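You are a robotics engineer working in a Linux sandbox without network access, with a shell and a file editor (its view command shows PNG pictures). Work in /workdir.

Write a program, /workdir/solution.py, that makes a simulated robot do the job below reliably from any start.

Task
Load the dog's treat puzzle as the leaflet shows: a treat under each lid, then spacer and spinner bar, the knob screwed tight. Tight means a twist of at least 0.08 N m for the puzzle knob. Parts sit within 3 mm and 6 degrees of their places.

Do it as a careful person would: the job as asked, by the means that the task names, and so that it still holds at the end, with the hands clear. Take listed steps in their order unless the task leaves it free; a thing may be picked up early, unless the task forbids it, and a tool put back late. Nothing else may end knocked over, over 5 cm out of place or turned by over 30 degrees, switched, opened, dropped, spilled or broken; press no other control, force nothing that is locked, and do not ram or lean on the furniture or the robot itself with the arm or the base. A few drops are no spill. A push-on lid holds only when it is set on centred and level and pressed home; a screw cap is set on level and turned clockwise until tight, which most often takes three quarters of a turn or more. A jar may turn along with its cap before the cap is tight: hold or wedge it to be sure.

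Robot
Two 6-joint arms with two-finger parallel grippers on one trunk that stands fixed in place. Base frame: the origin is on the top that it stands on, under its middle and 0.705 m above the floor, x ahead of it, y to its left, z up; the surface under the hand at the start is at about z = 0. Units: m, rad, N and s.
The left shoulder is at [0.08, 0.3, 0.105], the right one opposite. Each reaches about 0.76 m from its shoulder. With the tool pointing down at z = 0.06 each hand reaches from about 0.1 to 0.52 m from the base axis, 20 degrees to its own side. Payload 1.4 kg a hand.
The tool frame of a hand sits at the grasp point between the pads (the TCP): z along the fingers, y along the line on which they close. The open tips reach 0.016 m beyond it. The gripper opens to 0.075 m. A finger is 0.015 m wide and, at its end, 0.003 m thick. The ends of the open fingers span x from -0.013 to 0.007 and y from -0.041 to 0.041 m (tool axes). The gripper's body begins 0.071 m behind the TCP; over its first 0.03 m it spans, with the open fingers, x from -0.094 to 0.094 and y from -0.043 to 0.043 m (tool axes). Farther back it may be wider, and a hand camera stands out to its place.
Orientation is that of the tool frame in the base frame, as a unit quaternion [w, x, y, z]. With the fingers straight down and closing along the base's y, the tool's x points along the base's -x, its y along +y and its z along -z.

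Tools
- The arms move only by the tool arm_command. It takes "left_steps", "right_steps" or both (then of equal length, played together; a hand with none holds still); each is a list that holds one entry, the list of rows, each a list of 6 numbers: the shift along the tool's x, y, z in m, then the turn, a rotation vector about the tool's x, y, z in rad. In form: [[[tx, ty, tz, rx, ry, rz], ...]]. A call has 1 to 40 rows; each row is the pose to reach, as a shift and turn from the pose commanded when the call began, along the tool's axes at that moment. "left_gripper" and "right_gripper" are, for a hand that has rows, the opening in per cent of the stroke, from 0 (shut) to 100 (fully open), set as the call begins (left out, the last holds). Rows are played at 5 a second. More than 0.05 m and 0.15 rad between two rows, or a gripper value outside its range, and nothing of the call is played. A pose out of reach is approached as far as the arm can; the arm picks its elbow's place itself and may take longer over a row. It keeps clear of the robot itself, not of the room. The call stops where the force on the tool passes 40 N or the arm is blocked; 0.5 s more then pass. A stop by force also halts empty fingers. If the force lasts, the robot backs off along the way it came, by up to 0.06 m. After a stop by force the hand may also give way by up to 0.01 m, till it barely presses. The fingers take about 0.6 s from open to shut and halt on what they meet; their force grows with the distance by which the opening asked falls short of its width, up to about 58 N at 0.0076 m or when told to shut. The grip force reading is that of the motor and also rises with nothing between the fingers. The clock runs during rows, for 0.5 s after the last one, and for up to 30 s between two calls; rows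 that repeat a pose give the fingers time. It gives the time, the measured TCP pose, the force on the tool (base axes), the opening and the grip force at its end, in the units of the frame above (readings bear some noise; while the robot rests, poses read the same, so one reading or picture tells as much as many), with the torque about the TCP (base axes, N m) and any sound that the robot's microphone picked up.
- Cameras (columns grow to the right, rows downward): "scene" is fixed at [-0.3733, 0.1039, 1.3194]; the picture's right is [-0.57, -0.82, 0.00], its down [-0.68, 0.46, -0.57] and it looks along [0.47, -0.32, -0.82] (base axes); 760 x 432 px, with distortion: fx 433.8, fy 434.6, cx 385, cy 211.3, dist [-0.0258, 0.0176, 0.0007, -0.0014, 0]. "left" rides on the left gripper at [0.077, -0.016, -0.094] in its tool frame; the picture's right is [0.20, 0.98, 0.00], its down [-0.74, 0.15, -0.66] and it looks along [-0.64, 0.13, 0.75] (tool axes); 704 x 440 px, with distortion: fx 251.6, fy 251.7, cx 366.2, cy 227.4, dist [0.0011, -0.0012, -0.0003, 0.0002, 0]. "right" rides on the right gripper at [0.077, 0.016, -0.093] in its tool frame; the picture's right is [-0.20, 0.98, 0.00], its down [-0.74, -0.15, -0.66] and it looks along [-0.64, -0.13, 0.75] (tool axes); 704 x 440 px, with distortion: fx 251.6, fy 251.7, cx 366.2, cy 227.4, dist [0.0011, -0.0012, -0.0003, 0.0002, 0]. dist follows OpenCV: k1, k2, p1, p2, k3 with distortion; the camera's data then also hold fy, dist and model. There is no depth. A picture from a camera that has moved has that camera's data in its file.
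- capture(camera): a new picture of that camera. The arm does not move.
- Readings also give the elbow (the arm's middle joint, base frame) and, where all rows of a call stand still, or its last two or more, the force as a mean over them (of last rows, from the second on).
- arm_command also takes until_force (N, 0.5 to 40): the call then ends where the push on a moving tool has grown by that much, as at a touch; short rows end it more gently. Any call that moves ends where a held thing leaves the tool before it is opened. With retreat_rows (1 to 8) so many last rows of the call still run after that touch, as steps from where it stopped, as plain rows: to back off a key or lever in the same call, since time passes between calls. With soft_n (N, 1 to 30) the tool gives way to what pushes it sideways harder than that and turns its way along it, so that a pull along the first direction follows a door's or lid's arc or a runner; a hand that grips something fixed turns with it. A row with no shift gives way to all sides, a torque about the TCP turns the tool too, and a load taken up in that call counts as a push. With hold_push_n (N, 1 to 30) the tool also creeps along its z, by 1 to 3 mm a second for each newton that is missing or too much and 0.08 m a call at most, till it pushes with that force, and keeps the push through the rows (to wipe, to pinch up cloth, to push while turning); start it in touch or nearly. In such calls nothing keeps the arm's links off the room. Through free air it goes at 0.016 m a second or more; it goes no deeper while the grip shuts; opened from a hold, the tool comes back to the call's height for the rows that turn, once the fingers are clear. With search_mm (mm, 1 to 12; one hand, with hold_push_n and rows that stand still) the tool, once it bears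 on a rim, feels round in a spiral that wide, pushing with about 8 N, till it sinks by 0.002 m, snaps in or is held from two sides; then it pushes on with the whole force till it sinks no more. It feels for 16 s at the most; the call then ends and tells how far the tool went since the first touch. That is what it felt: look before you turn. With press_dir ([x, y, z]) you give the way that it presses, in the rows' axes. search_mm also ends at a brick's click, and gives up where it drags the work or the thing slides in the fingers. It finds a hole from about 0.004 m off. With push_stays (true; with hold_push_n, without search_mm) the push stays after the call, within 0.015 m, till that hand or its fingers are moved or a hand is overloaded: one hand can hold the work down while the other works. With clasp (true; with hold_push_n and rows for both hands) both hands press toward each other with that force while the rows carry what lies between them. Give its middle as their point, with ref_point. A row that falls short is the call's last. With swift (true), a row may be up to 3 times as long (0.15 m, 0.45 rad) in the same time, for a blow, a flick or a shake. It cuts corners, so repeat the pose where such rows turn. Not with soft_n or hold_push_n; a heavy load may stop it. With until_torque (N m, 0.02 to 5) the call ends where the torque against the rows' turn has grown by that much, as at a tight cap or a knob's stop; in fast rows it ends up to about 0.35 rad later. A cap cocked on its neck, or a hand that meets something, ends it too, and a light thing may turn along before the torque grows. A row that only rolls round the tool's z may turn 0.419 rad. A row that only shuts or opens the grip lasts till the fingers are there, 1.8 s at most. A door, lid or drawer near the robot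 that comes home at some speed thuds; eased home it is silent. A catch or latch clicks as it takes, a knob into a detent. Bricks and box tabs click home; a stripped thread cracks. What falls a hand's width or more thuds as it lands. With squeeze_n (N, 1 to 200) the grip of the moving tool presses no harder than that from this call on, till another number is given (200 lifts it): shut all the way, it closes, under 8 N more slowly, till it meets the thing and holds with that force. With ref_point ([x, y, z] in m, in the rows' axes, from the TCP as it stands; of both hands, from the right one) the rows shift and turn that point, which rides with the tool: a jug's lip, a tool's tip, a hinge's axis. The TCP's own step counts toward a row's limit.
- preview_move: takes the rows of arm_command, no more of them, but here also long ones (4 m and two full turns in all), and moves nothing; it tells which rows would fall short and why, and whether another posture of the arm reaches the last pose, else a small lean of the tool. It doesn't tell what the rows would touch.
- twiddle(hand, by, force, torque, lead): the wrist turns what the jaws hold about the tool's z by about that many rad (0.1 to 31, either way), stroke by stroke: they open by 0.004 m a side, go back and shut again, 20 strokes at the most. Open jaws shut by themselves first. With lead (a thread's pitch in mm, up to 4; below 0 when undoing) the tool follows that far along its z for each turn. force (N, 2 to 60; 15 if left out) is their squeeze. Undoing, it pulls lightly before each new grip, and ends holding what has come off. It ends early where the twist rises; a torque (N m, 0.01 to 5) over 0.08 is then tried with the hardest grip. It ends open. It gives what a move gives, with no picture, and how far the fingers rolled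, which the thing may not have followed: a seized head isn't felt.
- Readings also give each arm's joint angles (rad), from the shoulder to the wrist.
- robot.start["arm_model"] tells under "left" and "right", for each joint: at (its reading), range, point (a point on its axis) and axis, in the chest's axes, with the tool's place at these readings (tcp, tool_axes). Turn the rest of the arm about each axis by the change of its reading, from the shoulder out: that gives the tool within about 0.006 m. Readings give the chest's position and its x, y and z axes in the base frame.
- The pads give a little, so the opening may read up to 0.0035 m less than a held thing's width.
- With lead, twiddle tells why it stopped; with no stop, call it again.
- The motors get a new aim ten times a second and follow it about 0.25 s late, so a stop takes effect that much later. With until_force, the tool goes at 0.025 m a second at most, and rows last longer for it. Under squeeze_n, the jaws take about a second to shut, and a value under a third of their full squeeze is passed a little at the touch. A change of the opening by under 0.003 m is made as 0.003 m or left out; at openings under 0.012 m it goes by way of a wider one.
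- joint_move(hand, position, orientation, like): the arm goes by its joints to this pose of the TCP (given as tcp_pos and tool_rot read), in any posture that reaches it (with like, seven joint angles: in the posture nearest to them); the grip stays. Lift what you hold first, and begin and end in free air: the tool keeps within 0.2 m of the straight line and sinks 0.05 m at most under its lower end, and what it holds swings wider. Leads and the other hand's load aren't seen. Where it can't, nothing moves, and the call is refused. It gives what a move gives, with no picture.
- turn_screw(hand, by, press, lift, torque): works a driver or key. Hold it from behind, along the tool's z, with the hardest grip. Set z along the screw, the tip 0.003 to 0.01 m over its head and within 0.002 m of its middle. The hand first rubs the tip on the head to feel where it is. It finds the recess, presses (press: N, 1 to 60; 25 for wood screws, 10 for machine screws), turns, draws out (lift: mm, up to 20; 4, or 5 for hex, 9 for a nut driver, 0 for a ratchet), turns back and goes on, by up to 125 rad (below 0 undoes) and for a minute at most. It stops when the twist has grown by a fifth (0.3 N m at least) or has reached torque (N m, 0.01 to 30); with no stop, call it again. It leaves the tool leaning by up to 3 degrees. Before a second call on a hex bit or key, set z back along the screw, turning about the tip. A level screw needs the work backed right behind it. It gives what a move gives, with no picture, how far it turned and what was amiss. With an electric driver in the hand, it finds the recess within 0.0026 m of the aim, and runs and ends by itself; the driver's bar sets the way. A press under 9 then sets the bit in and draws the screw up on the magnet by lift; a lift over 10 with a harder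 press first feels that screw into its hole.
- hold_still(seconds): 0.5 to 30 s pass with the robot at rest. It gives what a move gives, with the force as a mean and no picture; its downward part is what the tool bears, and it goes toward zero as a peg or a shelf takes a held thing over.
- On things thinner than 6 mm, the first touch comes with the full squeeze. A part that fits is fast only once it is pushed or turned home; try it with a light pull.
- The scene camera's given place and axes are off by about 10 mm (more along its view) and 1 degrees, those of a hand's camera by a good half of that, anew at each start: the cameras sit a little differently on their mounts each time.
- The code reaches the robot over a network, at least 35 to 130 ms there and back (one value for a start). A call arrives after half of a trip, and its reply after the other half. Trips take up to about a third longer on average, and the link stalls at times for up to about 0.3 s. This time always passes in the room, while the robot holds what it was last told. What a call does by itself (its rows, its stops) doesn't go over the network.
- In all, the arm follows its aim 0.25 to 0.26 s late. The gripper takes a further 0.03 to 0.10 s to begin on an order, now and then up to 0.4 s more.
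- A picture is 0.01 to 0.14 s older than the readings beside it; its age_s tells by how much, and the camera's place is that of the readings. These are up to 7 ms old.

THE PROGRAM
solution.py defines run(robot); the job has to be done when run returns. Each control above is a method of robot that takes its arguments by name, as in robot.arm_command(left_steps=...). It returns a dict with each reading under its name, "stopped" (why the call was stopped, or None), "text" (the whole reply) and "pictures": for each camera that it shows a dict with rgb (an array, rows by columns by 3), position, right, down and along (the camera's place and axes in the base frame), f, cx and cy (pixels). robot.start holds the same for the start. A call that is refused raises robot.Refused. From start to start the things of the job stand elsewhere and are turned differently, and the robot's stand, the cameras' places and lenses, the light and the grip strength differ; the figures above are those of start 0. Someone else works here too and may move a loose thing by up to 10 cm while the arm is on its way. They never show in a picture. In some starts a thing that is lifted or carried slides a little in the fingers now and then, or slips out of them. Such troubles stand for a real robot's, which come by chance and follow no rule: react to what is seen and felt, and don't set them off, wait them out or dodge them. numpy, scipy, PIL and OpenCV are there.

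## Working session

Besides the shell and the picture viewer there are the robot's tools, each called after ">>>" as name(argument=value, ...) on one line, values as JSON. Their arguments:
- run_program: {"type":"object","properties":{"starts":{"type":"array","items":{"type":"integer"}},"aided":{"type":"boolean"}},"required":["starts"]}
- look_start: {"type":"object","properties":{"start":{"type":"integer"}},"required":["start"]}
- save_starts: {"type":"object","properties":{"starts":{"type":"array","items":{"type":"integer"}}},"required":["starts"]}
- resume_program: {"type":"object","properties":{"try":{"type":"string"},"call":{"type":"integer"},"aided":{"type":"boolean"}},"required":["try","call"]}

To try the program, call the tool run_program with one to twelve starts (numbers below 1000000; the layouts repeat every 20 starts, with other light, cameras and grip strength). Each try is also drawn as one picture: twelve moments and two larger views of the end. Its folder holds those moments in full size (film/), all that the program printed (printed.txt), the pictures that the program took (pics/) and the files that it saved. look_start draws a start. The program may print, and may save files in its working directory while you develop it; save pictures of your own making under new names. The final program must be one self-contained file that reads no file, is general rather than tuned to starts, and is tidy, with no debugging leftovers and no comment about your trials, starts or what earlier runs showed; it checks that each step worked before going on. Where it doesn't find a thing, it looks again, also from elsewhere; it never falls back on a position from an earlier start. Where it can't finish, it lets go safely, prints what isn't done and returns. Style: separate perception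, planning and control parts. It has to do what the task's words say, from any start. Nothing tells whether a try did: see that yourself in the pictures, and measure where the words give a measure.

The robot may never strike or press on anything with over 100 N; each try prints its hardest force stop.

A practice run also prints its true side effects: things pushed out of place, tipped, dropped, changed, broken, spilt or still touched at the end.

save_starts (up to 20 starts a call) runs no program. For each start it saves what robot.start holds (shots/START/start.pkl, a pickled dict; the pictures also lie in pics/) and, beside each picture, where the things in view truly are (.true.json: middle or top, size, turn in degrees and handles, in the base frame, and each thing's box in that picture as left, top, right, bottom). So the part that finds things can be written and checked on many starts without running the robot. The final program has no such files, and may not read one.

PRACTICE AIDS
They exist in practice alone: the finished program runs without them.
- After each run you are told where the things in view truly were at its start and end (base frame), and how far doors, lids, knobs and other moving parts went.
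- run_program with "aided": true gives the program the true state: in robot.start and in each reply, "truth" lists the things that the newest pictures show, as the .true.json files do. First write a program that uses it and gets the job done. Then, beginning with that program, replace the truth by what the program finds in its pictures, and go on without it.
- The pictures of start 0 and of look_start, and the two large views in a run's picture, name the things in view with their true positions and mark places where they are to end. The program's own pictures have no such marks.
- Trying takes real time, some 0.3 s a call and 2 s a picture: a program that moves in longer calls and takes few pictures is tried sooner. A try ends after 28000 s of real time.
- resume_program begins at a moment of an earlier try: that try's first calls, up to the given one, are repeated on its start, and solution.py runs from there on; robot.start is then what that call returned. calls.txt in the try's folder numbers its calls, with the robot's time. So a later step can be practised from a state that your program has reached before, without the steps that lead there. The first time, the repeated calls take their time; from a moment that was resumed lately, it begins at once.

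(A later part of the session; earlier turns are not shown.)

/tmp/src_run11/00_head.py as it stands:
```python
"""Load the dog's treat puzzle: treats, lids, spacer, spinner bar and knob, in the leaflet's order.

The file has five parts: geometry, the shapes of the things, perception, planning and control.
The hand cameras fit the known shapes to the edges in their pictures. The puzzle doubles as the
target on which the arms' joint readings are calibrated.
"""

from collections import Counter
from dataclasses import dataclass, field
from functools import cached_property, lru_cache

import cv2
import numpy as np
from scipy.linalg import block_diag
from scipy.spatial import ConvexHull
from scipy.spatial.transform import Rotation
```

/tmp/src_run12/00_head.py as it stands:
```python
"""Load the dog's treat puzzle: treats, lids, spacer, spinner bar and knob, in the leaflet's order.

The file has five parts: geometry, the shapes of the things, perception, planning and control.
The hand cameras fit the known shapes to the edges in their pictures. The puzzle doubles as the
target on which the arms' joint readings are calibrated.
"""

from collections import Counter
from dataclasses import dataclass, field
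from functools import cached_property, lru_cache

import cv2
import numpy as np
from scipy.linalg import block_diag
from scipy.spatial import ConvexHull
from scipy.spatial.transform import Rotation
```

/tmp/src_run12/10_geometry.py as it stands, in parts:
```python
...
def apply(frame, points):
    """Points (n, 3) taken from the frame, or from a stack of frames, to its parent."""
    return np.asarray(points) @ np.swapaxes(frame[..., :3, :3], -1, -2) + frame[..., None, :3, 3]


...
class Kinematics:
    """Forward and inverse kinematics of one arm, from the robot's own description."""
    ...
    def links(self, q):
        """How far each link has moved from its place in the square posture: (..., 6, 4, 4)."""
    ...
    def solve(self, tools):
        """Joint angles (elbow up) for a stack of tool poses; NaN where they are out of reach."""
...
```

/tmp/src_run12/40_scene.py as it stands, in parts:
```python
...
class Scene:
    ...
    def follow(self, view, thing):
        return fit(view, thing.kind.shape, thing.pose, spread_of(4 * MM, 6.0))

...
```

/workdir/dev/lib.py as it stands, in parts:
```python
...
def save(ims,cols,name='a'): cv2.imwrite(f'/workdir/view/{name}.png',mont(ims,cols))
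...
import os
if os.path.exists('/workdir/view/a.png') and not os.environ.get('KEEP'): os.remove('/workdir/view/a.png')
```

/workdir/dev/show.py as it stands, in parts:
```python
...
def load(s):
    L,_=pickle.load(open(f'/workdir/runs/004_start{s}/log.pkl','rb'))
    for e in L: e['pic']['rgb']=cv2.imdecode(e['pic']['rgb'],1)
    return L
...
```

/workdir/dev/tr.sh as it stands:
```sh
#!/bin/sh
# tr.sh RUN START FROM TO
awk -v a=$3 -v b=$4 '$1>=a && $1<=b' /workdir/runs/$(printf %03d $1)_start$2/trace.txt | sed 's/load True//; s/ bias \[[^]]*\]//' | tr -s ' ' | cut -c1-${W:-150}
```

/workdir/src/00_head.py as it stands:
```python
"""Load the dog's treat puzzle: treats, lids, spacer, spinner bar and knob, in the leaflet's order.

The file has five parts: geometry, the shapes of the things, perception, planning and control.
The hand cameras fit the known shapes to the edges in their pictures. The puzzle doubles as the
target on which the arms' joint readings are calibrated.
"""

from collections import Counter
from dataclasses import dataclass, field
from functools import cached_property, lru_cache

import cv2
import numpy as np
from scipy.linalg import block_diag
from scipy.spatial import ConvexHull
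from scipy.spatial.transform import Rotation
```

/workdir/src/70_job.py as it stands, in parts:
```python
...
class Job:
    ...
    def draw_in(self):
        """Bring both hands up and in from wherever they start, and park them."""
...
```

```bash
cd /workdir && python3 - <<'E'
import pickle, numpy as np
for s, ns in [(51, (145,146,147,148,149)), (57, (126,128,129))]:
    st, LOG = pickle.load(open('runs/012_start%d/log.pkl' % s, 'rb'))
    for e in LOG:
        if e['ev']=='call' and e['n'] in ns:
            r=e['reply']
            print(s, e['n'], e['name'], len(e['args'].get('left_steps',[[]])[0]), 't', r['time'], r['left_tcp_pos'], 'F', r['left_wrist_force'], 'T', r['left_wrist_torque'], 'q', r['left_joint angles'], 'elb', r['left_elbow'], '|', r['text'].split('\n')[0][:260])
E
cat src/35_calibration.py | sed -n 1,123p
```

```text
51 145 arm_command 31 t 226.4 [0.3552, -0.111, 0.1416] F [4.2, -5.9, 3.8] T [0.0, 0.1, 0.02] q [1.056, 0.754, 0.0, 0.763, 1.384, 1.635, -1.677] elb [0.1589, 0.125, 0.2981] | time: 226.4
51 146 arm_command 6 t 228.1 [0.3624, -0.1401, 0.0856] F [-5.8, 11.0, -5.2] T [-0.37, -0.29, -0.01] q [1.086, 0.977, 0.0, 0.583, 1.408, 1.684, -1.724] elb [0.1711, 0.0891, 0.2529] | time: 228.1
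51 147 arm_command 2 t 229.1 [0.3622, -0.1403, 0.0856] F [-4.0, 9.2, -4.8] T [-0.39, -0.22, -0.01] q [1.086, 0.977, 0.0, 0.583, 1.408, 1.684, -1.724] elb [0.1711, 0.0891, 0.2529] | time: 229.1
51 148 arm_command 5 t 230.9 [0.4054, -0.1729, 0.1384] F [-6.8, 13.9, -7.8] T [-1.43, -0.78, -0.01] q [1.044, 1.018, 0.0, 0.374, 1.312, 1.679, -1.768] elb [0.1832, 0.0891, 0.2439] | time: 230.9
51 149 joint_move 0 t 232.0 [0.4013, -0.1681, 0.102] F [5.2, -9.0, 1.7] T [0.13, 0.11, -0.04] q [1.045, 1.056, 0.0, 0.412, 1.321, 1.679, -1.765] elb [0.185, 0.0843, 0.2351] | time: 232.0
57 126 arm_command 32 t 215.0 [0.3734, -0.1377, 0.0881] F [-2.1, 3.2, -2.0] T [-0.21, -0.2, -0.02] q [0.801, 1.016, 0.0, 0.532, 1.449, 1.337, 1.847] elb [0.2301, 0.125, 0.244] | time: 215.0
57 128 arm_command 5 t 217.5 [0.3836, -0.1223, 0.1115] F [-7.1, 4.9, -4.6] T [-0.31, -0.28, 0.01] q [0.766, 0.953, 0.0, 0.559, 1.457, 1.339, 1.819] elb [0.2299, 0.1369, 0.258] | time: 217.5
57 129 joint_move 0 t 218.3 [0.3853, -0.1234, 0.1129] F [-8.3, 8.5, -4.3] T [-0.08, -0.1, 0.0] q [0.766, 0.953, 0.0, 0.555, 1.449, 1.337, 1.819] elb [0.2299, 0.1369, 0.258] | time: 218.3


# ----------------------------------------------------------------------------
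# Perception: calibrating the arms on the puzzle and the cameras on the fingers
# ----------------------------------------------------------------------------

SIDES = ("left", "right")
VIEW_DOUBT = spread_of(0.5 * MM, 0.15)      # what no calibration tells about a camera's pose


def tool_reading(reply, side):
    w, x, y, z = reply[side + "_tool_rot"]
    return pose(Rotation.from_quat([x, y, z, w]).as_matrix(), reply[side + "_tcp_pos"])


class Calibration:
    """A Kalman filter over each arm's joint offsets, foot and camera seat, and the puzzle's pose."""

    ARM = {"left": np.arange(0, 18), "right": np.arange(18, 36)}
    SEAT = {side: slots[12:] for side, slots in ARM.items()}
    PUZZLE = np.arange(36, 42)

    def __init__(self, start):
        self.arms = {side: Kinematics(start, side) for side in SIDES}
        self.homes = {side: np.r_[0.0, self.arms[side].solve(tool_reading(start, side))[1:]] for side in SIDES}
        self.seats = {side: inverse(tool_reading(start, side)) @ camera_of(start["pictures"][side]) for side in SIDES}
        arm = np.r_[np.radians([0.8, 0.8, 0.8, 2.5, 2.5, 3.0]) ** 2,
                    np.diag(spread_of(2.5 * MM, [0.4, 0.4, 0.01])), np.diag(spread_of(5 * MM, 0.5))]
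        self.state, self.spread = np.zeros(42), np.diag(np.r_[arm, arm, np.zeros(6)])
        self.origin = None

    @property
    def puzzle(self):
        return nudged(self.origin, self.state[self.PUZZLE])

    def faults(self, side, state=None):
        """The arm's joint offsets, and the displacement that brings its tool back home in spite of them."""
        offsets, foot, _ = (self.state if state is None else state)[self.ARM[side]].reshape(3, 6)
        read, true = self.arms[side].forward([self.homes[side], self.homes[side] + offsets])[:, :3, 3]
        return offsets, nudged(pose(pos=read), foot) @ pose(pos=-true)

    def tool(self, side, joints, state=None):
        offsets, foot = self.faults(side, state)
        return foot @ self.arms[side].forward(joints + offsets)

    def joints(self, side, tools):
        """The joint readings at which the tool truly has these poses."""
        offsets, foot = self.faults(side)
        return self.arms[side].solve(inverse(foot) @ tools) - offsets

    def seat(self, side, state=None):
        state = self.state if state is None else state
        return nudged(self.seats[side], state[self.SEAT[side]])

    def camera(self, side, joints, state=None):
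        return self.tool(side, joints, state) @ self.seat(side, state)

    def joints_behind(self, side, picture):
        """The joint readings that go with a picture."""
        return self.arms[side].solve(camera_of(picture) @ inverse(self.seats[side]))

    def place_puzzle(self, frame):
        """Forget where the puzzle stood; it is now somewhere near this pose."""
        self.origin = pose(turn_z(yaw_of(frame)), np.r_[frame[:2, 3], PUZZLE_HEIGHT])
        self.state[self.PUZZLE] = self.spread[self.PUZZLE] = self.spread[:, self.PUZZLE] = 0.0
        self.spread[np.ix_(self.PUZZLE, self.PUZZLE)] = spread_of([0.04, 0.04, 0.001], [0.1, 0.1, 10.0])

    def loosen_puzzle(self, shift, spin):
        """Allow for the puzzle having been pushed a little."""
        self.spread[np.ix_(self.PUZZLE, self.PUZZLE)] += spread_of([shift, shift, 0.0], [0.0, 0.0, spin])

    def linearise(self, seen, slots, state):
        """How the pose seen(state) moves with these entries of the state."""
        slope, middle = np.zeros((6, len(state))), seen(state)
        for slot in slots:
            slope[:, slot] = step_between(middle, seen(state + 1e-5 * (np.arange(len(state)) == slot))) / 1e-5
        return slope

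    def doubt(self, side, joints, frame):
        """How far a thing at this pose may seem displaced through the faults of the arm's calibration."""
        camera, seat = self.camera(side, joints), self.SEAT[side]
        slope = self.linearise(lambda state: camera @ inverse(self.camera(side, joints, state)) @ frame,
                               self.ARM[side], self.state)
        return slope @ self.spread @ slope.T + slope[:, seat] @ VIEW_DOUBT @ slope[:, seat].T

    def learn(self, side, seen, slots, measure):
        """Update the state from measure(expected pose, its covariance), which gives a Match or None.

        Returns the likeliest pose of the target in that picture, or None."""
        state, seat = self.state, self.SEAT[side]
        slope = self.linearise(seen, slots, state)
        noise = slope[:, seat] @ VIEW_DOUBT @ slope[:, seat].T
        expected = slope @ self.spread @ slope.T + noise
        match = measure(seen(state), expected)
        if match is None:
            return None
        surprise = blend(seen(state), expected, match)[2]
        if surprise > 25.0:     # something has been pushed; the calibration is not to blame
            noise = noise + expected * surprise / 6
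        likeliest = blend(seen(state), slope @ self.spread @ slope.T + noise, match)[0]
        self.surprise = surprise
        for _ in range(3):
            slope = self.linearise(seen, slots, state)
            expected = slope @ self.spread @ slope.T + noise
            gain = self.spread @ slope.T @ np.linalg.solve(np.eye(6) + match.information @ expected, match.information)
            state = self.state + gain @ (step_between(seen(state), match.pose) + slope @ (state - self.state))
        spread = self.spread - gain @ slope @ self.spread
        self.state, self.spread = state, (spread + spread.T) / 2
        return likeliest

    def learn_seat(self, side, joints, measure):
        camera = self.camera(side, joints)
        self.learn(side, lambda state: camera @ inverse(self.seat(side, state)), self.SEAT[side], measure)

    def learn_arm(self, side, joints, measure):
        """Learn from a sight of the puzzle. Returns where the camera then truly stood, or None."""
        camera = self.camera(side, joints)

        def seen(state):
            return camera @ inverse(self.camera(side, joints, state)) @ nudged(self.origin, state[self.PUZZLE])

        puzzle = self.learn(side, seen, np.r_[self.ARM[side], self.PUZZLE], measure)
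        return None if puzzle is None else self.puzzle @ inverse(puzzle) @ camera
```

```bash
cd /workdir && python3 - <<'E'
import pickle, glob, numpy as np
import matplotlib; matplotlib.use('Agg'); import matplotlib.pyplot as plt
R=[]
for d in sorted(glob.glob('runs/01[12]_*')+glob.glob('runs/006_*')):
    st, LOG = pickle.load(open(d+'/log.pkl','rb'))
    for e in LOG:
        if e['ev']=='follow':
            R.append(np.r_[e['goal'], 1e3*(e['got']-e['goal']), e['side']=='left', e['n'], int(d[5:8]), int(d.split('start')[1])])
R=np.array(R); print(len(R))
fig,ax=plt.subplots(1,3,figsize=(15,5))
m=R[:,3]>1.1
ax[0].scatter(R[m,5],R[m,3],c=np.clip(R[m,9],-50,10),s=8,cmap='jet_r'); ax[0].set_xlabel('roll'); ax[0].set_ylabel('j4')
ax[1].scatter(R[m,2],R[m,3],c=np.clip(R[m,9],-50,10),s=8,cmap='jet_r'); ax[1].set_xlabel('elbow')
s=ax[2].scatter(R[m,4],R[m,3],c=np.clip(R[m,9],-50,10),s=8,cmap='jet_r'); ax[2].set_xlabel('j5'); plt.colorbar(s)
plt.tight_layout(); plt.savefig('view/a.png',dpi=70)
np.set_printoptions(precision=2,suppress=True,linewidth=200)
print(R[(R[:,9]<-24)&(R[:,3]<1.53)&(R[:,3]>1.2)][:30])
E
```

```text
Traceback (most recent call last):
  File "<stdin>", line 2, in <module>
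ModuleNotFoundError: No module named 'matplotlib'
```

```bash
cd /workdir && python3 - <<'E'
import pickle, glob, numpy as np
R=[]
for d in sorted(glob.glob('runs/01[12]_*')+glob.glob('runs/006_*')):
    st, LOG = pickle.load(open(d+'/log.pkl','rb'))
    for e in LOG:
        if e['ev']=='follow':
            R.append(np.r_[e['goal'], 1e3*(e['got']-e['goal']), e['side']=='left', e['n'], int(d[5:8]), int(d.split('start')[1])])
R=np.array(R); print(len(R)); np.save('/tmp/follows.npy',R)
np.set_printoptions(precision=2,suppress=True,linewidth=200)
rb=np.array([-2.1,-1.8,-1.5,-1.2,-0.8,-0.3,0.3,0.8,1.2,1.5,1.8,2.1]); jb=[1.2,1.3,1.35,1.4,1.45,1.5,1.53]
for a,b in zip(jb,jb[1:]):
    row=[]
    for c,d in zip(rb,rb[1:]):
        m=(R[:,3]>=a)&(R[:,3]<b)&(R[:,5]>=c)&(R[:,5]<d)
        row.append('%4d/%4.0f'%(m.sum(),R[m,9].min()) if m.any() else '    -    ')
    print(a,' '.join(row))
print(R[(R[:,9]<-24)&(R[:,3]<1.53)&(R[:,3]>1.25)][:20,[0,1,2,3,4,5,7,8,9,12,13,14,15]])
E
```

```text
6551
1.2   60/  -9  181/ -13   38/  -8   27/ -23  147/ -12  555/ -20  135/ -22   35/  -8   16/ -15  156/ -30    3/  -3
1.3   25/  -9  100/ -26   28/ -18   26/ -13   67/ -14  723/-760   76/ -14   20/ -20   23/ -14   75/ -30    6/ -12
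1.35    9/  -5   18/  -9   10/  -5   28/ -21   90/ -13  493/ -75   64/ -17   22/  -6    7/ -17   22/ -29   14/  -8
1.4   10/  -6   18/  -5   18/ -13   12/ -12   46/ -14   96/ -16   32/ -17   12/ -12    6/ -20   11/ -13    4/  -2
1.45    5/  -3   10/ -55   10/ -10    2/   1   14/  -5   26/ -12   11/ -17    4/ -11    3/  -1    5/ -11    2/ -26
1.5    1/  -9    3/ -56    5/ -11     -        3/  -7    8/  -9    6/  -5    3/ -24    1/   6    4/ -11    1/ -46
[[   1.11    0.78    0.79    1.52    1.5     0.86   -0.61   -1.14  -24.19    1.    249.      6.     10.  ]
 [  -0.48   -0.39    1.93    1.33    1.53    0.02 -371.69  661.54 -759.56    1.    126.     11.     41.  ]
 [  -0.48   -0.39    1.93    1.33    1.53    0.02  -23.41   95.31  -72.41    1.    131.     11.     41.  ]
 [  -0.38   -0.41    1.91    1.37    1.55    0.1    -3.3    94.29  -74.91    1.    133.     11.     41.  ]
 [  -0.01   -0.      1.85    1.38    1.59    1.59    9.33   27.25  -24.74    0.    354.     11.     43.  ]
 [  -0.03   -0.03    1.88    1.3     1.57    1.58    1.8    32.57  -29.81    0.    338.     11.     46.  ]
 [   0.64    0.26    1.53    1.32    1.56    1.63    3.59   28.75  -26.1     0.    388.     11.     47.  ]
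 [   0.43   -0.11    1.94    1.28    1.58    1.54    6.59   27.97  -24.82    0.    347.     11.     50.  ]
 [   0.94    0.06    1.77    1.3     1.56   -1.7     1.46   32.73  -26.45    1.    563.     11.     53.  ]
 [   0.6     0.27    1.53    1.34    1.54    1.72    2.91   30.16  -25.66    0.    343.     11.     54.  ]
 [   0.64    0.26    1.54    1.32    1.6     1.69    3.64   28.54  -24.58    0.    316.     11.     58.  ]
 [  -0.01   -0.01    1.86    1.37    1.58    1.62    3.92   32.85  -28.54    0.    471.     12.     23.  ]
 [   1.09    0.98    0.59    1.47    1.69   -1.73   -0.54  -13.11  -54.79    1.    146.     12.     51.  ]
 [   1.27    0.8     0.76    1.52    1.59   -1.56   -3.43    2.5   -56.25    1.    262.     12.     51.  ]
 [   0.53    0.52    1.25    1.35    1.51    1.56    7.69   14.11  -24.05    1.    302.     12.     55.  ]
 [   0.8     0.99    0.57    1.47    1.33    1.85   20.04  -36.23  -25.85    1.    126.     12.     57.  ]
 [   0.77    0.94    0.56    1.5     1.34    1.82   12.02    1.14  -46.31    1.    128.     12.     57.  ]]
```

```bash
cd /workdir && ls runs/012_start57/film runs/012_start51/film | tr '\n' ' '; ls runs/012_start57/pics | sed -n 55,62p | tr '\n' ' '; python3 - <<'E'
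import pickle, numpy as np
for s, ns in [(51, range(255,268)), (57, range(126,134))]:
    st, LOG = pickle.load(open('runs/012_start%d/log.pkl' % s, 'rb'))
    for e in LOG:
        if e['ev']=='call' and e['n'] in ns and e['name']!='capture':
            r=e['reply']
            print(s, e['n'], e['name'], len(e['args'].get('left_steps',[[]])[0]), 't', r['time'], r['left_tcp_pos'], 'T', r['left_wrist_torque'], 'q', r['left_joint angles'], 'R', r['right_tcp_pos'], r['right_wrist_force'])
E
```

```text
runs/012_start51/film: 00_0s.png 01_40s.png 02_72s.png 03_110s.png 04_159s.png 05_202s.png 06_289s.png 07_359s.png 08_492s.png 09_692s.png 10_768s.png 11_872s.png  runs/012_start57/film: 00_0s.png 01_39s.png 02_72s.png 03_111s.png 04_144s.png 05_207s.png 06_268s.png 07_381s.png 08_474s.png 09_661s.png 10_780s.png 11_891s.png 084_right.json 084_right.png 088_right.json 088_right.png 090_right.json 090_right.png 093_right.json 093_right.png 51 255 hold_still 0 t 398.8 [0.2493, -0.1323, 0.0636] T [0.05, 0.07, -0.03] q [1.26, 0.757, 0.0, 1.033, 1.286, 1.595, -1.571] R [0.2208, -0.3754, 0.1698] [-0.2, 0.3, 0.2]
51 257 arm_command 3 t 400.1 [0.2495, -0.132, 0.0638] T [-0.09, -0.01, -0.04] q [1.26, 0.756, 0.0, 1.033, 1.286, 1.595, -1.571] R [0.2208, -0.3754, 0.1698] [-1.0, 1.5, -0.8]
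51 259 hold_still 0 t 401.3 [0.2496, -0.1319, 0.0637] T [0.01, 0.02, -0.02] q [1.258, 0.757, 0.0, 1.033, 1.285, 1.595, -1.571] R [0.2208, -0.3754, 0.1698] [-1.1, 0.1, 0.1]
51 261 arm_command 2 t 402.4 [0.2499, -0.1321, 0.0637] T [0.05, 0.03, 0.01] q [1.258, 0.757, 0.0, 1.033, 1.285, 1.595, -1.571] R [0.2208, -0.3754, 0.1698] [-0.3, -0.1, -0.3]
51 262 arm_command 6 t 404.2 [0.2499, -0.1459, 0.1154] T [-0.37, -0.13, -0.02] q [1.267, 0.801, 0.0, 0.752, 1.466, 1.595, -1.566] R [0.2208, -0.3754, 0.1698] [-0.2, 0.5, 0.2]
51 264 arm_command 29 t 411.5 [0.3908, 0.2436, 0.0874] T [0.02, -0.01, -0.03] q [0.141, 0.37, 0.0, 1.529, 1.19, 1.51, -0.012] R [0.2208, -0.3754, 0.1698] [-1.7, 1.3, -0.1]
51 265 arm_command 2 t 412.6 [0.3911, 0.2441, 0.0876] T [0.07, 0.06, 0.02] q [0.138, 0.368, 0.0, 1.527, 1.19, 1.508, -0.016] R [0.2208, -0.3754, 0.1698] [0.0, 1.0, 0.4]
51 267 arm_command 7 t 416.2 [0.3963, 0.2447, 0.0389] T [0.01, 0.01, 0.01] q [0.14, 0.412, 0.0, 1.662, 1.004, 1.506, -0.056] R [0.2208, -0.3754, 0.1697] [-0.8, 1.5, 0.9]
57 126 arm_command 32 t 215.0 [0.3734, -0.1377, 0.0881] T [-0.21, -0.2, -0.02] q [0.801, 1.016, 0.0, 0.532, 1.449, 1.337, 1.847] R [0.2244, -0.3724, 0.1665] [-0.6, 0.0, -0.2]
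57 127 arm_command 2 t 216.0 [0.3734, -0.1377, 0.0882] T [-0.19, -0.27, -0.03] q [0.801, 1.014, 0.0, 0.532, 1.449, 1.337, 1.847] R [0.2244, -0.3724, 0.1665] [-0.7, 0.0, -0.1]
57 128 arm_command 5 t 217.5 [0.3836, -0.1223, 0.1115] T [-0.31, -0.28, 0.01] q [0.766, 0.953, 0.0, 0.559, 1.457, 1.339, 1.819] R [0.2244, -0.3723, 0.1665] [-0.7, -0.2, -0.3]
57 129 joint_move 0 t 218.3 [0.3853, -0.1234, 0.1129] T [-0.08, -0.1, 0.0] q [0.766, 0.953, 0.0, 0.555, 1.449, 1.337, 1.819] R [0.2244, -0.3724, 0.1665] [0.0, 0.2, -0.2]
57 131 arm_command 27 t 225.4 [0.3607, 0.3184, 0.0606] T [-0.02, -0.02, 0.02] q [-0.068, 0.461, 0.0, 1.555, 1.292, 1.539, -0.07] R [0.2244, -0.3724, 0.1665] [0.1, -0.8, -0.1]
57 133 arm_command 6 t 227.3 [0.3579, 0.3192, 0.0375] T [0.0, 0.03, 0.01] q [-0.07, 0.469, 0.0, 1.635, 1.201, 1.539, -0.075] R [0.2245, -0.3724, 0.1665] [0.6, -0.4, -0.7]
```

```bash
cd /workdir && cat dev/lib.py | head -30; python3 - <<'E'
import pickle, numpy as np, sys
sys.path.insert(0,'dev')
src=''.join(open('src/'+f).read() for f in ['00_head.py','10_geometry.py'])
exec(src)
np.set_printoptions(precision=2,suppress=True,linewidth=200)
for s, ns in [(51, (127,130,143,146,148,262,264)), (57, (124,126,128))]:
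    st, LOG = pickle.load(open('runs/012_start%d/log.pkl' % s, 'rb'))
    K=Kinematics(st,'left')
    calls={e['n']:e for e in LOG if e['ev']=='call'}
    for e in LOG:
        if e['ev']=='follow' and e['n'] in ns:
            r=calls[e['n']]['reply']; q=e['angles']; L=K.links(q); p=np.array(r['left_tcp_pos']); F=np.array(r['left_wrist_force']); T=np.array(r['left_wrist_torque'])
            tau=[(L[j][:3,:3]@K.axes[j])@(T+np.cross(p-apply(L[j],[K.points[j]])[0],F)) for j in range(6)]
            print(s,e['n'],'miss',np.round(1e3*(e['got']-e['goal'])),'tau',np.array(tau), 'q', q)
print(K.points, K.home[:3,3])
E
```

```text
import sys,glob,pickle,json,time
sys.path.insert(0,'/workdir/dev')
from mont import mont
for f in sorted(glob.glob('/workdir/src/[0-8]*.py')): exec(compile(open(f).read(),f,'exec'))
np.set_printoptions(linewidth=200,suppress=True,precision=2)
def start_of(s): return pickle.load(open(f'/workdir/shots/{s%20}/start.pkl','rb'))
def load4(s):
    L,_=pickle.load(open(f'/workdir/runs/004_start{s}/log.pkl','rb'))
    for e in L: e['pic']['rgb']=cv2.imdecode(e['pic']['rgb'],1)
    return L
S4=[0,1,3,4,5,6,9,10,12,13,16,18]
def draw(view,rgb,items,scale=1,box=None):
    im=cv2.resize(rgb[...,::-1],None,fx=scale,fy=scale,interpolation=cv2.INTER_CUBIC)
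    for it in items:
        shape,frame=it[:2]; col=it[2] if len(it)>2 else (0,255,0)
        c=Contour(view,shape,frame)
        for p in (c.pixels+0.5)*scale-0.5: cv2.circle(im,(int(round(p[0]*16)),int(round(p[1]*16))),10 if scale<2 else 16,col,-1,cv2.LINE_AA,4)
    if box is not None:
        x0,y0,w,h=[int(b*scale) for b in box]; im=cv2.copyMakeBorder(im,2000,2000,2000,2000,0)[2000+y0:2000+y0+h,2000+x0:2000+x0+w].copy()
    return im
def label(im,t):
    cv2.putText(im,str(t),(3,14),0,0.45,(0,0,0),3); cv2.putText(im,str(t),(3,14),0,0.45,(0,255,255),1); return im
def save(ims,cols,name='a'): cv2.imwrite(f'/workdir/view/{name}.png',mont(ims,cols))
def read_tool(r,side):
    q=r[side+'_tool_rot']; return pose(Rotation.from_quat([q[1],q[2],q[3],q[0]]).as_matrix(),r[side+'_tcp_pos'])
BYNAME={'dog treat':TREAT,'wooden spacer':SPACER,'spinner bar':BAR,'puzzle knob':KNOB,**{k.name:k for k in LIDS.values()}}
import os
if os.path.exists('/workdir/view/a.png') and not os.environ.get('KEEP'): os.remove('/workdir/view/a.png')
51 127 miss [-0.  0.  1. -9.  0. -0.] tau [-0.07  0.22  0.65  0.44  0.05  0.  ] q [-0.28  0.49  1.29  1.5   1.51  0.01]
51 130 miss [ 1. 10. -3. -2.  0. -1.] tau [-0.02 -0.08 -0.86 -0.74  0.02 -0.04] q [-0.09  0.32  1.74  1.22  1.52 -0.05]
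51 143 miss [ 1.  3. -1. -1.  1.  4.] tau [ 0.14  0.41  1.5   0.94 -0.08 -0.06] q [-0.08  0.31  1.65  1.31  1.53 -0.1 ]
51 146 miss [ -4.  -1. -13. -55.  -7.   1.] tau [-0.76  2.43  3.12  2.64 -0.1   0.6 ] q [ 1.08  0.98  0.58  1.41  1.68 -1.73]
51 148 miss [   3.  -17.   14. -259.   -1.   -1.] tau [-1.58  2.24  2.63  2.43  0.1   0.94] q [ 1.04  1.02  0.37  1.31  1.68 -1.77]
51 262 miss [ -1.  -3.   2. -56.   0.  -4.] tau [-0.49  1.38  2.03  1.54 -0.08  0.34] q [ 1.27  0.8   0.76  1.46  1.59 -1.57]
51 264 miss [ 4. -3.  8.  2.  2.  1.] tau [ 0.32  0.51  1.47  1.02 -0.09  0.  ] q [ 0.14  0.37  1.53  1.19  1.51 -0.01]
57 124 miss [-1. -4.  6. -4.  2. -3.] tau [-0.01 -0.19 -0.68 -0.46  0.01 -0.06] q [-0.27  0.52  1.37  1.4   1.62 -0.43]
57 126 miss [ -6.  20. -36. -26.   4.  -9.] tau [-0.06  0.8   0.87  0.63  0.22 -0.24] q [0.8  1.01 0.53 1.45 1.34 1.85]
57 128 miss [  0.  12.   1. -46.   3.   5.] tau [ 1.4   1.85  2.17  1.69  0.01 -0.48] q [0.77 0.95 0.56 1.46 1.34 1.82]
[[0.06 0.3  0.06]
 [0.08 0.3  0.1 ]
 [0.08 0.3  0.37]
 [0.33 0.3  0.43]
 [0.36 0.3  0.36]
 [0.33 0.3  0.32]] [0.28 0.3  0.19]
```

```bash
cd /workdir && cat dev/build.sh && cat src/00_head.py src/10_geometry.py src/20_shapes.py src/30_fit.py src/35_calibration.py src/37_search.py src/40_scene.py src/50_planning.py src/60_control.py src/70_job.py > solution.py && cat >> solution.py <<'E'

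def run(robot):
    np.set_printoptions(precision=2, suppress=True)
    job = Job(robot); job.draw_in(); arm = job.arms['left']
    for q in ([0,0.45,0.9,1.3,1.6,0],[0,0.62,0.76,1.3,1.6,0],[0,0.62,0.76,1.5,1.6,0],[0,0.62,0.76,1.5,1.6,-1.6],[0,0.62,0.76,1.3,1.6,-1.6],[0,0.62,0.76,1.5,1.6,-1.6],
              [0,0.7,0.4,1.5,1.6,-1.6],[0,0.7,0.4,1.3,1.6,-1.6],[0,0.7,0.4,1.5,1.6,0],[0,0.2,1.4,1.5,1.6,-1.6],[0,0.2,1.4,1.5,1.68,-1.77],[0,0.2,1.4,1.5,1.34,1.83]):
        try: arm.follow([np.array(q, float)])
        except Setback as e: print('stop', str(e)[:60])
        r = arm.reply
        print(q, np.round(1e3*(arm.joints-q)).astype(int), r['left_wrist_force'], r['left_wrist_torque'], r['text'].split('\n')[0][:150] if not r['text'].startswith('time') else '', 'OOR' if 'out of reach' in r['text'] else '')
    print(r['text'][:700])
E
```

```text
#!/bin/sh
cd /workdir
if [ "$1" = final ]; then cat src/[0-8]*.py > solution.py; else cat src/[0-8]*.py src/90_dev.py > solution.py; fi
python -c "import ast;ast.parse(open('/workdir/solution.py').read())" && wc -l solution.py
```

>>> run_program(starts=[3], aided=true)

```text
start 3: the program ran to its end; ended at 46 s after 17 calls; force stops 0; side effects: none; picture: runs/013_start3/film.png
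truly, at the start (base frame, m): round lid middle [0.397, 0.03, 0.027], turned -90.0 degrees; dog treat middle [0.196, -0.52, 0.014], turned 141.0 degrees; square lid middle [0.276, 0.072, 0.027], turned 60.0 degrees; dog treat middle [0.254, -0.619, 0.018], turned -78.0 degrees; triangular lid middle [0.177, 0.082, 0.019], turned 142.0 degrees; dog treat middle [0.354, -0.428, 0.009], turned 48.0 degrees; hexagonal lid middle [0.427, 0.223, 0.023], turned 165.0 degrees; dog treat middle [0.351, -0.553, 0.018], turned 34.0 degrees; wooden spacer middle [0.37, -0.607, 0.027], turned 117.0 degrees; spinner bar middle [0.542, 0.05, 0.017], turned 144.0 degrees; puzzle knob middle [0.454, -0.7, 0.017], turned 37.0 degrees; puzzle lid board middle [0.377, 0.085, 0.005], turned -90.0 degrees; dog treat board middle [0.377, -0.605, 0.005], turned -90.0 degrees; treat puzzle middle [0.317, -0.26, 0.049], turned -90.0 degrees; coffee pad middle [0.4, -0.825, 0.018], turned 0.0 degrees; coffee pad middle [0.4, -0.825, 0.006], turned 0.0 degrees
truly, at the end (base frame, m): round lid middle [0.397, 0.03, 0.027], turned -90.0 degrees; dog treat middle [0.196, -0.52, 0.014], turned 141.0 degrees; square lid middle [0.276, 0.072, 0.027], turned 60.0 degrees; dog treat middle [0.254, -0.619, 0.018], turned -78.0 degrees; triangular lid middle [0.177, 0.082, 0.019], turned 142.0 degrees; dog treat middle [0.354, -0.428, 0.009], turned 48.0 degrees; hexagonal lid middle [0.427, 0.223, 0.023], turned 165.0 degrees; dog treat middle [0.351, -0.553, 0.018], turned 34.0 degrees; wooden spacer middle [0.37, -0.607, 0.027], turned 117.0 degrees; spinner bar middle [0.542, 0.05, 0.017], turned 144.0 degrees; puzzle knob middle [0.454, -0.7, 0.017], turned 37.0 degrees; treat puzzle middle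 [0.317, -0.26, 0.049], turned -90.0 degrees; puzzle lid board middle [0.377, 0.085, 0.005], turned -90.0 degrees; dog treat board middle [0.377, -0.605, 0.005], turned -90.0 degrees; puzzle leaflet middle [0.537, -0.26, 0.133], turned -90.0 degrees
[0, 0.45, 0.9, 1.3, 1.6, 0] [ 1 -8 15 -4  0 -7] [2.0, -0.3, 1.3] [0.02, 0.02, -0.03]  
[0, 0.62, 0.76, 1.3, 1.6, 0] [ 1 -3  5  7  0 -3] [-3.8, 0.8, -2.7] [0.02, 0.0, -0.01]  
[0, 0.62, 0.76, 1.5, 1.6, 0] [  1  15 -20   0   0   1] [-0.3, 0.2, -1.1] [0.04, -0.12, 0.01]  
[0, 0.62, 0.76, 1.5, 1.6, -1.6] [ 1 -1 -1  4  0  8] [-8.0, -0.9, -4.3] [0.02, -0.06, 0.06]  
[0, 0.62, 0.76, 1.3, 1.6, -1.6] [ 1 -3  6  0  1  0] [-11.5, -0.3, -6.7] [-0.01, -0.13, -0.07]  
[0, 0.62, 0.76, 1.5, 1.6, -1.6] [ 1  5 -9  4  1  0] [8.5, -0.2, 5.4] [-0.02, 0.07, -0.02]  
[0, 0.7, 0.4, 1.5, 1.6, -1.6] [  1 -13  38 -21   1  -1] [6.5, 0.2, 3.8] [0.06, 0.03, -0.02]  
[0, 0.7, 0.4, 1.3, 1.6, -1.6] [  1  -4  25 -14   1  -4] [-5.0, -0.1, -5.6] [-0.05, -0.06, -0.04]  
[0, 0.7, 0.4, 1.5, 1.6, 0] [  1  30 -50  28   1   0] [5.4, -0.7, 0.9] [0.0, 0.08, 0.03]  
[0, 0.2, 1.4, 1.5, 1.6, -1.6] [ 1  0 12 -8  1  3] [-2.3, 0.1, -1.5] [-0.03, -0.02, 0.05]  
[0, 0.2, 1.4, 1.5, 1.68, -1.77] [ 1  0 -6  2 -3  4] [-0.4, -0.3, -0.6] [-0.08, -0.02, 0.02]  
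[0, 0.2, 1.4, 1.5, 1.34, 1.83] [ 3 -1  2 -4  6 -3] [4.3, 1.6, 3.3] [-0.09, 0.09, -0.13]  
time: 45.6
left_tcp_pos: [0.3993, 0.2191, 0.1906]
left_tool_rot: [0.076, 0.783, -0.611, 0.086]
left_wrist_force: [4.3, 1.6, 3.3]
left_wrist_torque: [-0.09, 0.09, -0.13]
left_gripper_width: 0.075
left_finger_force: 0.0
left_joint angles: [0.005, 0.197, 0.0, 1.405, 1.494, 1.344, 1.827]
left_elbow: [0.1321, 0.2999, 0.3639]
right_tcp_pos: [0.2232, -0.3745, 0.1705]
right_tool_rot: [0.121, 0.21, 0.97, -0.026]
right_wrist_force: [-0.9, -0.2, -0.9]
right_wrist_torque: [-0.02, -0.01, 0.01]
right_gripper_width: 0.075
right_finger_force: 0.0
right_joint angles: [-0.429, -0.391, 0.0, 1.941, 1.344, 1.569, -0.002]
right_elbow: [-0.0129, -0.2661, 0.3491]
left joints allow a turn about the tool's z of: [0.6
```

```bash
cd /workdir && python3 - <<'E'
import pickle, glob, numpy as np
exec(''.join(open('src/'+f).read() for f in ['00_head.py','10_geometry.py']))
np.set_printoptions(precision=2,suppress=True,linewidth=200)
rows=[]
for d in sorted(glob.glob('runs/01[12]_*')):
    st, LOG = pickle.load(open(d+'/log.pkl','rb'))
    off={}
    for side in ('left','right'):
        K=Kinematics(st,side)
        o=[K.solve(e['tool'])-e['joints'] for e in LOG if e['ev']=='look' and e['side']==side and e['located']]
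        off[side]=np.nanmedian(o,axis=0) if o else np.zeros(6)
    calls={e['n']:e for e in LOG if e['ev']=='call'}
    for e in LOG:
        if e['ev']=='follow' and abs(e['goal'][5])>1.2 and e['goal'][3]>1.43:
            T=np.linalg.norm(calls[e['n']]['reply'][e['side']+'_wrist_torque'][:2])
            rows.append((e['got'][3]+off[e['side']][3], '%s %s #%d got %s true4-6 %s miss4 %.0f T %.2f'%(d[5:],e['side'][0],e['n'],e['got'],(e['got']+off[e['side']])[3:],1e3*(e['got']-e['goal'])[3],T), T))
print(len(rows))
for r in sorted(rows,key=lambda r:-r[0]):
    if r[0]>1.47 or r[2]>0.2: print(r[1])
E
```

```text
68
012_start51 l #262 got [ 1.26  0.8   0.76  1.46  1.59 -1.57] true4-6 [ 1.56  1.66 -1.62] miss4 -56 T 0.39
012_start51 l #312 got [ 0.01  0.82  0.85  1.45  1.3  -1.67] true4-6 [ 1.54  1.37 -1.72] miss4 2 T 0.11
012_start55 r #324 got [ 0.77  0.9   0.53  1.52  1.3  -1.2 ] true4-6 [ 1.54  1.33 -1.17] miss4 -5 T 0.19
012_start51 l #318 got [ 0.01  0.8   0.86  1.44  1.3  -1.66] true4-6 [ 1.54  1.37 -1.71] miss4 0 T 0.05
011_start42 r #321 got [0.62 0.28 1.34 1.52 1.55 1.71] true4-6 [1.53 1.59 1.75] miss4 2 T 0.04
012_start59 l #268 got [ 0.24  0.6   0.93  1.5   1.3  -1.36] true4-6 [ 1.53  1.26 -1.34] miss4 -11 T 0.07
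011_start42 r #420 got [ 0.86  0.37  1.26  1.51  1.53 -1.31] true4-6 [ 1.53  1.57 -1.26] miss4 -2 T 0.05
012_start51 r #391 got [0.63 0.32 1.3  1.52 1.57 1.58] true4-6 [1.53 1.59 1.62] miss4 -6 T 0.11
012_start57 l #128 got [0.77 0.95 0.56 1.46 1.34 1.82] true4-6 [1.52 1.38 1.82] miss4 -46 T 0.42
011_start54 l #131 got [0.79 0.96 0.66 1.43 1.31 1.85] true4-6 [1.52 1.37 1.86] miss4 1 T 0.15
011_start47 l #350 got [-0.13  0.88  0.74  1.47  1.32 -1.35] true4-6 [ 1.52  1.37 -1.42] miss4 -5 T 0.01
012_start57 l #126 got [0.8  1.01 0.53 1.45 1.34 1.84] true4-6 [1.52 1.38 1.85] miss4 -26 T 0.29
011_start47 r #392 got [0.64 0.27 1.34 1.48 1.56 1.63] true4-6 [1.51 1.59 1.68] miss4 -11 T 0.05
011_start47 r #479 got [ 0.87  0.36  1.27  1.48  1.54 -1.3 ] true4-6 [ 1.51  1.57 -1.25] miss4 -8 T 0.08
012_start57 r #383 got [0.61 0.33 1.3  1.52 1.56 1.54] true4-6 [1.51 1.59 1.55] miss4 -10 T 0.04
011_start47 l #343 got [-0.13  0.88  0.74  1.46  1.32 -1.34] true4-6 [ 1.51  1.38 -1.42] miss4 -9 T 0.07
012_start52 l #254 got [0.96 0.81 0.75 1.53 1.51 1.45] true4-6 [1.51 1.51 1.5 ] miss4 -78 T 0.06
012_start51 l #146 got [ 1.08  0.98  0.58  1.41  1.68 -1.73] true4-6 [ 1.51  1.75 -1.78] miss4 -55 T 0.47
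012_start57 r #477 got [ 0.85  0.38  1.25  1.52  1.55 -1.25] true4-6 [ 1.51  1.57 -1.25] miss4 -23 T 0.05
011_start58 r #407 got [ 0.89  0.34  1.29  1.5   1.59 -1.47] true4-6 [ 1.51  1.57 -1.43] miss4 -4 T 0.03
011_start54 r #434 got [ 0.84  0.36  1.28  1.52  1.52 -1.37] true4-6 [ 1.5   1.56 -1.38] miss4 -29 T 0.05
012_start57 l #234 got [0.99 0.73 0.9  1.43 1.43 1.76] true4-6 [1.5  1.47 1.76] miss4 -2 T 0.07
011_start41 r #341 got [0.62 0.37 1.23 1.53 1.58 1.43] true4-6 [1.5  1.58 1.43] miss4 -43 T 0.03
011_start54 r #320 got [-0.39  0.83  0.81  1.51  1.53 -1.55] true4-6 [ 1.49  1.58 -1.56] miss4 9 T 0.10
012_start33 r #76 got [ 1.19  0.98  0.52  1.53  1.73 -1.86] true4-6 [ 1.49  1.77 -1.92] miss4 -75 T 0.12
011_start58 r #320 got [0.64 0.27 1.36 1.49 1.6  1.69] true4-6 [1.49 1.58 1.74] miss4 -0 T 0.03
012_start59 l #287 got [0.45 0.63 0.99 1.46 1.91 1.45] true4-6 [1.49 1.88 1.47] miss4 1 T 0.10
012_start52 l #305 got [-0.02  0.9   0.77  1.51  1.36  1.41] true4-6 [1.49 1.37 1.47] miss4 6 T 0.00
011_start54 r #347 got [0.6  0.28 1.36 1.5  1.54 1.72] true4-6 [1.49 1.59 1.7 ] miss4 -11 T 0.09
011_start54 l #162 got [0.77 0.98 0.46 1.4  1.31 1.84] true4-6 [1.49 1.37 1.85] miss4 -220 T 0.69
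012_start57 r #336 got [-0.26  0.84  0.82  1.5   1.56 -1.88] true4-6 [ 1.49  1.58 -1.88] miss4 -9 T 0.11
011_start53 r #75 got [ 1.19  0.97  0.54  1.53  1.74 -1.88] true4-6 [ 1.49  1.77 -1.93] miss4 -86 T 0.09
011_start44 r #326 got [0.6  0.4  1.21 1.52 1.57 1.42] true4-6 [1.48 1.58 1.41] miss4 -74 T 0.08
012_start52 r #390 got [0.35 0.04 1.63 1.43 1.56 1.6 ] true4-6 [1.48 1.58 1.57] miss4 -13 T 0.04
012_start57 r #343 got [-0.25  0.83  0.84  1.49  1.56 -1.86] true4-6 [ 1.48  1.59 -1.86] miss4 -1 T 0.02
011_start54 r #329 got [-0.39  0.82  0.85  1.49  1.53 -1.57] true4-6 [ 1.47  1.58 -1.59] miss4 2 T 0.10
012_start51 l #148 got [ 1.05  1.02  0.37  1.31  1.68 -1.77] true4-6 [ 1.41  1.75 -1.82] miss4 -259 T 1.63
```

```bash
cd /workdir && W=170 dev/tr.sh 12 57 280 302 | grep -v measured; echo; W=170 dev/tr.sh 12 59 103 140; echo; W=170 dev/tr.sh 12 57 55 70
```

```text
280 433s loc 2 hand [0.9 -0.7 9.7] puz [0.7 1.1 64.2] tilt [0.6] w 23.0 err [2.0 0.9 -2.3] yaw - tilt 0/1
281 435s descended 49.0 F [-5.4, -4.2, -3.2]
282 435s load False loc 9 hand [0.9 -0.7 9.7] puz [1.3 0.8 17.9] tilt [1.2] w 23.0 err [1.8 0.5 -1.6] yaw - tilt 1/1
285 438s == TASK advance spinner bar
285 438s look_at [538.3 228.6 6.6] 0.17
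289 447s plan None [547.3 234.8 -1.0] ev 0.62 err [16.3 5.8 -18.0] yaw [0.7] tilt 0/0
289 447s SETBACK no grasp suits the spinner bar
289 447s recover
293 452s plan None [546.0 233.9 -1.5] ev 0.62 err [15.0 4.9 -18.5] yaw [0.4] tilt 0/0
293 452s SETBACK no grasp suits the spinner bar
293 452s recover
299 458s look_at [546.0 233.9 -1.5] 0.19
301 463s plan ('left', 3.6, 'lean', '[30.0]', '') [532.4 227.8 14.8] ev 0.73 err [1.4 -1.2 -2.2] yaw [0.2] tilt 0/0

103 180s plan ('right', 3.0, 'lean', '[15.4]', '') [130.2 -260.1 11.6] ev 0.65 err [0.2 -2.1 2.6] yaw [-0.4] tilt 14/0
105 184s plan ('right', 3.8, 'lean', '[18.0]', 'relay') [130.5 -260.1 9.7] ev 0.69 err [0.5 -2.1 0.7] yaw [-0.6] tilt 0/0
107 189s plan ('right', 2.2, 'lean', '[29.9]', '') [129.5 -259.6 9.3] ev 0.62 err [-0.5 -1.6 0.3] yaw [-1.6] tilt 0/0
109 192s plan ('right', -1.9, 'lean', '[30.0]', '') [130.5 -259.6 9.6] ev 0.67 err [0.5 -1.6 0.6] yaw [0.4] tilt 0/0
114 200s grip w 18.5 f 5.6
116 202s loc 3 hand [-1.7 -0.5 13.8] puz [-164.7 -210.6 15.9] tilt [0.4] w 18.0 err [0.6 -1.0 2.5] yaw [-2.4] tilt 0/0
116 202s SETBACK the treat cannot be fitted as it is held
116 202s recover
117 203s grip w 18.5 f 5.6
120 205s loc 6 hand [-1.7 -0.6 13.7] puz [-155.4 -211.9 38.9] tilt [2.8] w 18.0 err [0.9 -1.3 2.5] yaw [-2.1] tilt 3/3
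120 205s set_down [180.0 -40.0 9.2] [0.2]
124 216s loc 10 hand [-1.6 -0.5 13.9] puz [-146.0 29.4 -4.2] tilt [0.8] w 18.0 err [0.5 0.0 2.4] yaw [-1.1] tilt 1/3
128 220s plan ('right', 0.2, 'lean', '[0.0]', '') [179.3 -43.9 9.5] ev 0.65 err [0.3 -0.9 0.5] yaw [-0.3] tilt 0/0
130 224s plan ('right', -0.5, 'lean', '[0.0]', '') [179.6 -43.6 9.4] ev 0.61 err [0.6 -0.6 0.4] yaw [0.9] tilt 0/0
134 232s grip w 18.2 f 7.3
136 233s loc 4 hand [-0.9 -0.3 13.2] puz [-138.3 19.1 22.8] tilt [0.2] w 18.0 err [0.9 -0.0 1.4] yaw [0.1] tilt 0/0
138 236s loc 19 hand [-0.7 -0.3 13.3] puz [-48.3 60.7 21.7] tilt [0.4] w 18.0 err [0.9 -0.5 0.2] yaw [-0.0] tilt 0/0
140 238s loc 9 hand [-0.7 -0.3 13.2] puz [-52.4 62.9 12.4] tilt [0.4] w 18.0 err [0.7 -0.5 0.9] yaw [-0.2] tilt 0/1

 56 98s grip w 18.2 f 7.6
 58 100s loc 0 hand [1.3 -0.4 14.9] puz [49.3 -264.2 28.9] tilt [0.2] w 18.0 err [3.2 -0.9 -0.8] yaw [1.2] tilt 0/1
 60 105s loc 8 hand [2.0 -0.2 15.8] puz [45.1 64.1 23.4] tilt [0.7] w 18.0 err [3.2 -0.8 -1.3] yaw [1.1] tilt 1/3
 62 107s loc 3 hand [2.2 -0.1 15.5] puz [44.4 61.4 12.5] tilt [0.6] w 18.0 err [2.2 -0.5 -1.3] yaw [0.6] tilt 1/2
 63 109s descended 13.8 F [2.0, 2.1, 0.5]
 64 110s STOPPED arm_command stopped in row 1 (right hand): the force on the tool passed its limit at 40 N (the readings are from after the stop); the commanded pose is n
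 64 110s SETBACK stopped in row 1 (right hand): the force on the tool passed its limit at 40 N (the readings are from after the stop); the commanded pose is now the measu
 64 110s recover
 68 113s in place treat in the triangular well True
 68 113s == TASK advance treat in the square well
 68 113s in place treat in the square well False
 68 113s look_at [268.8 -123.0 15.6] 0.17
```

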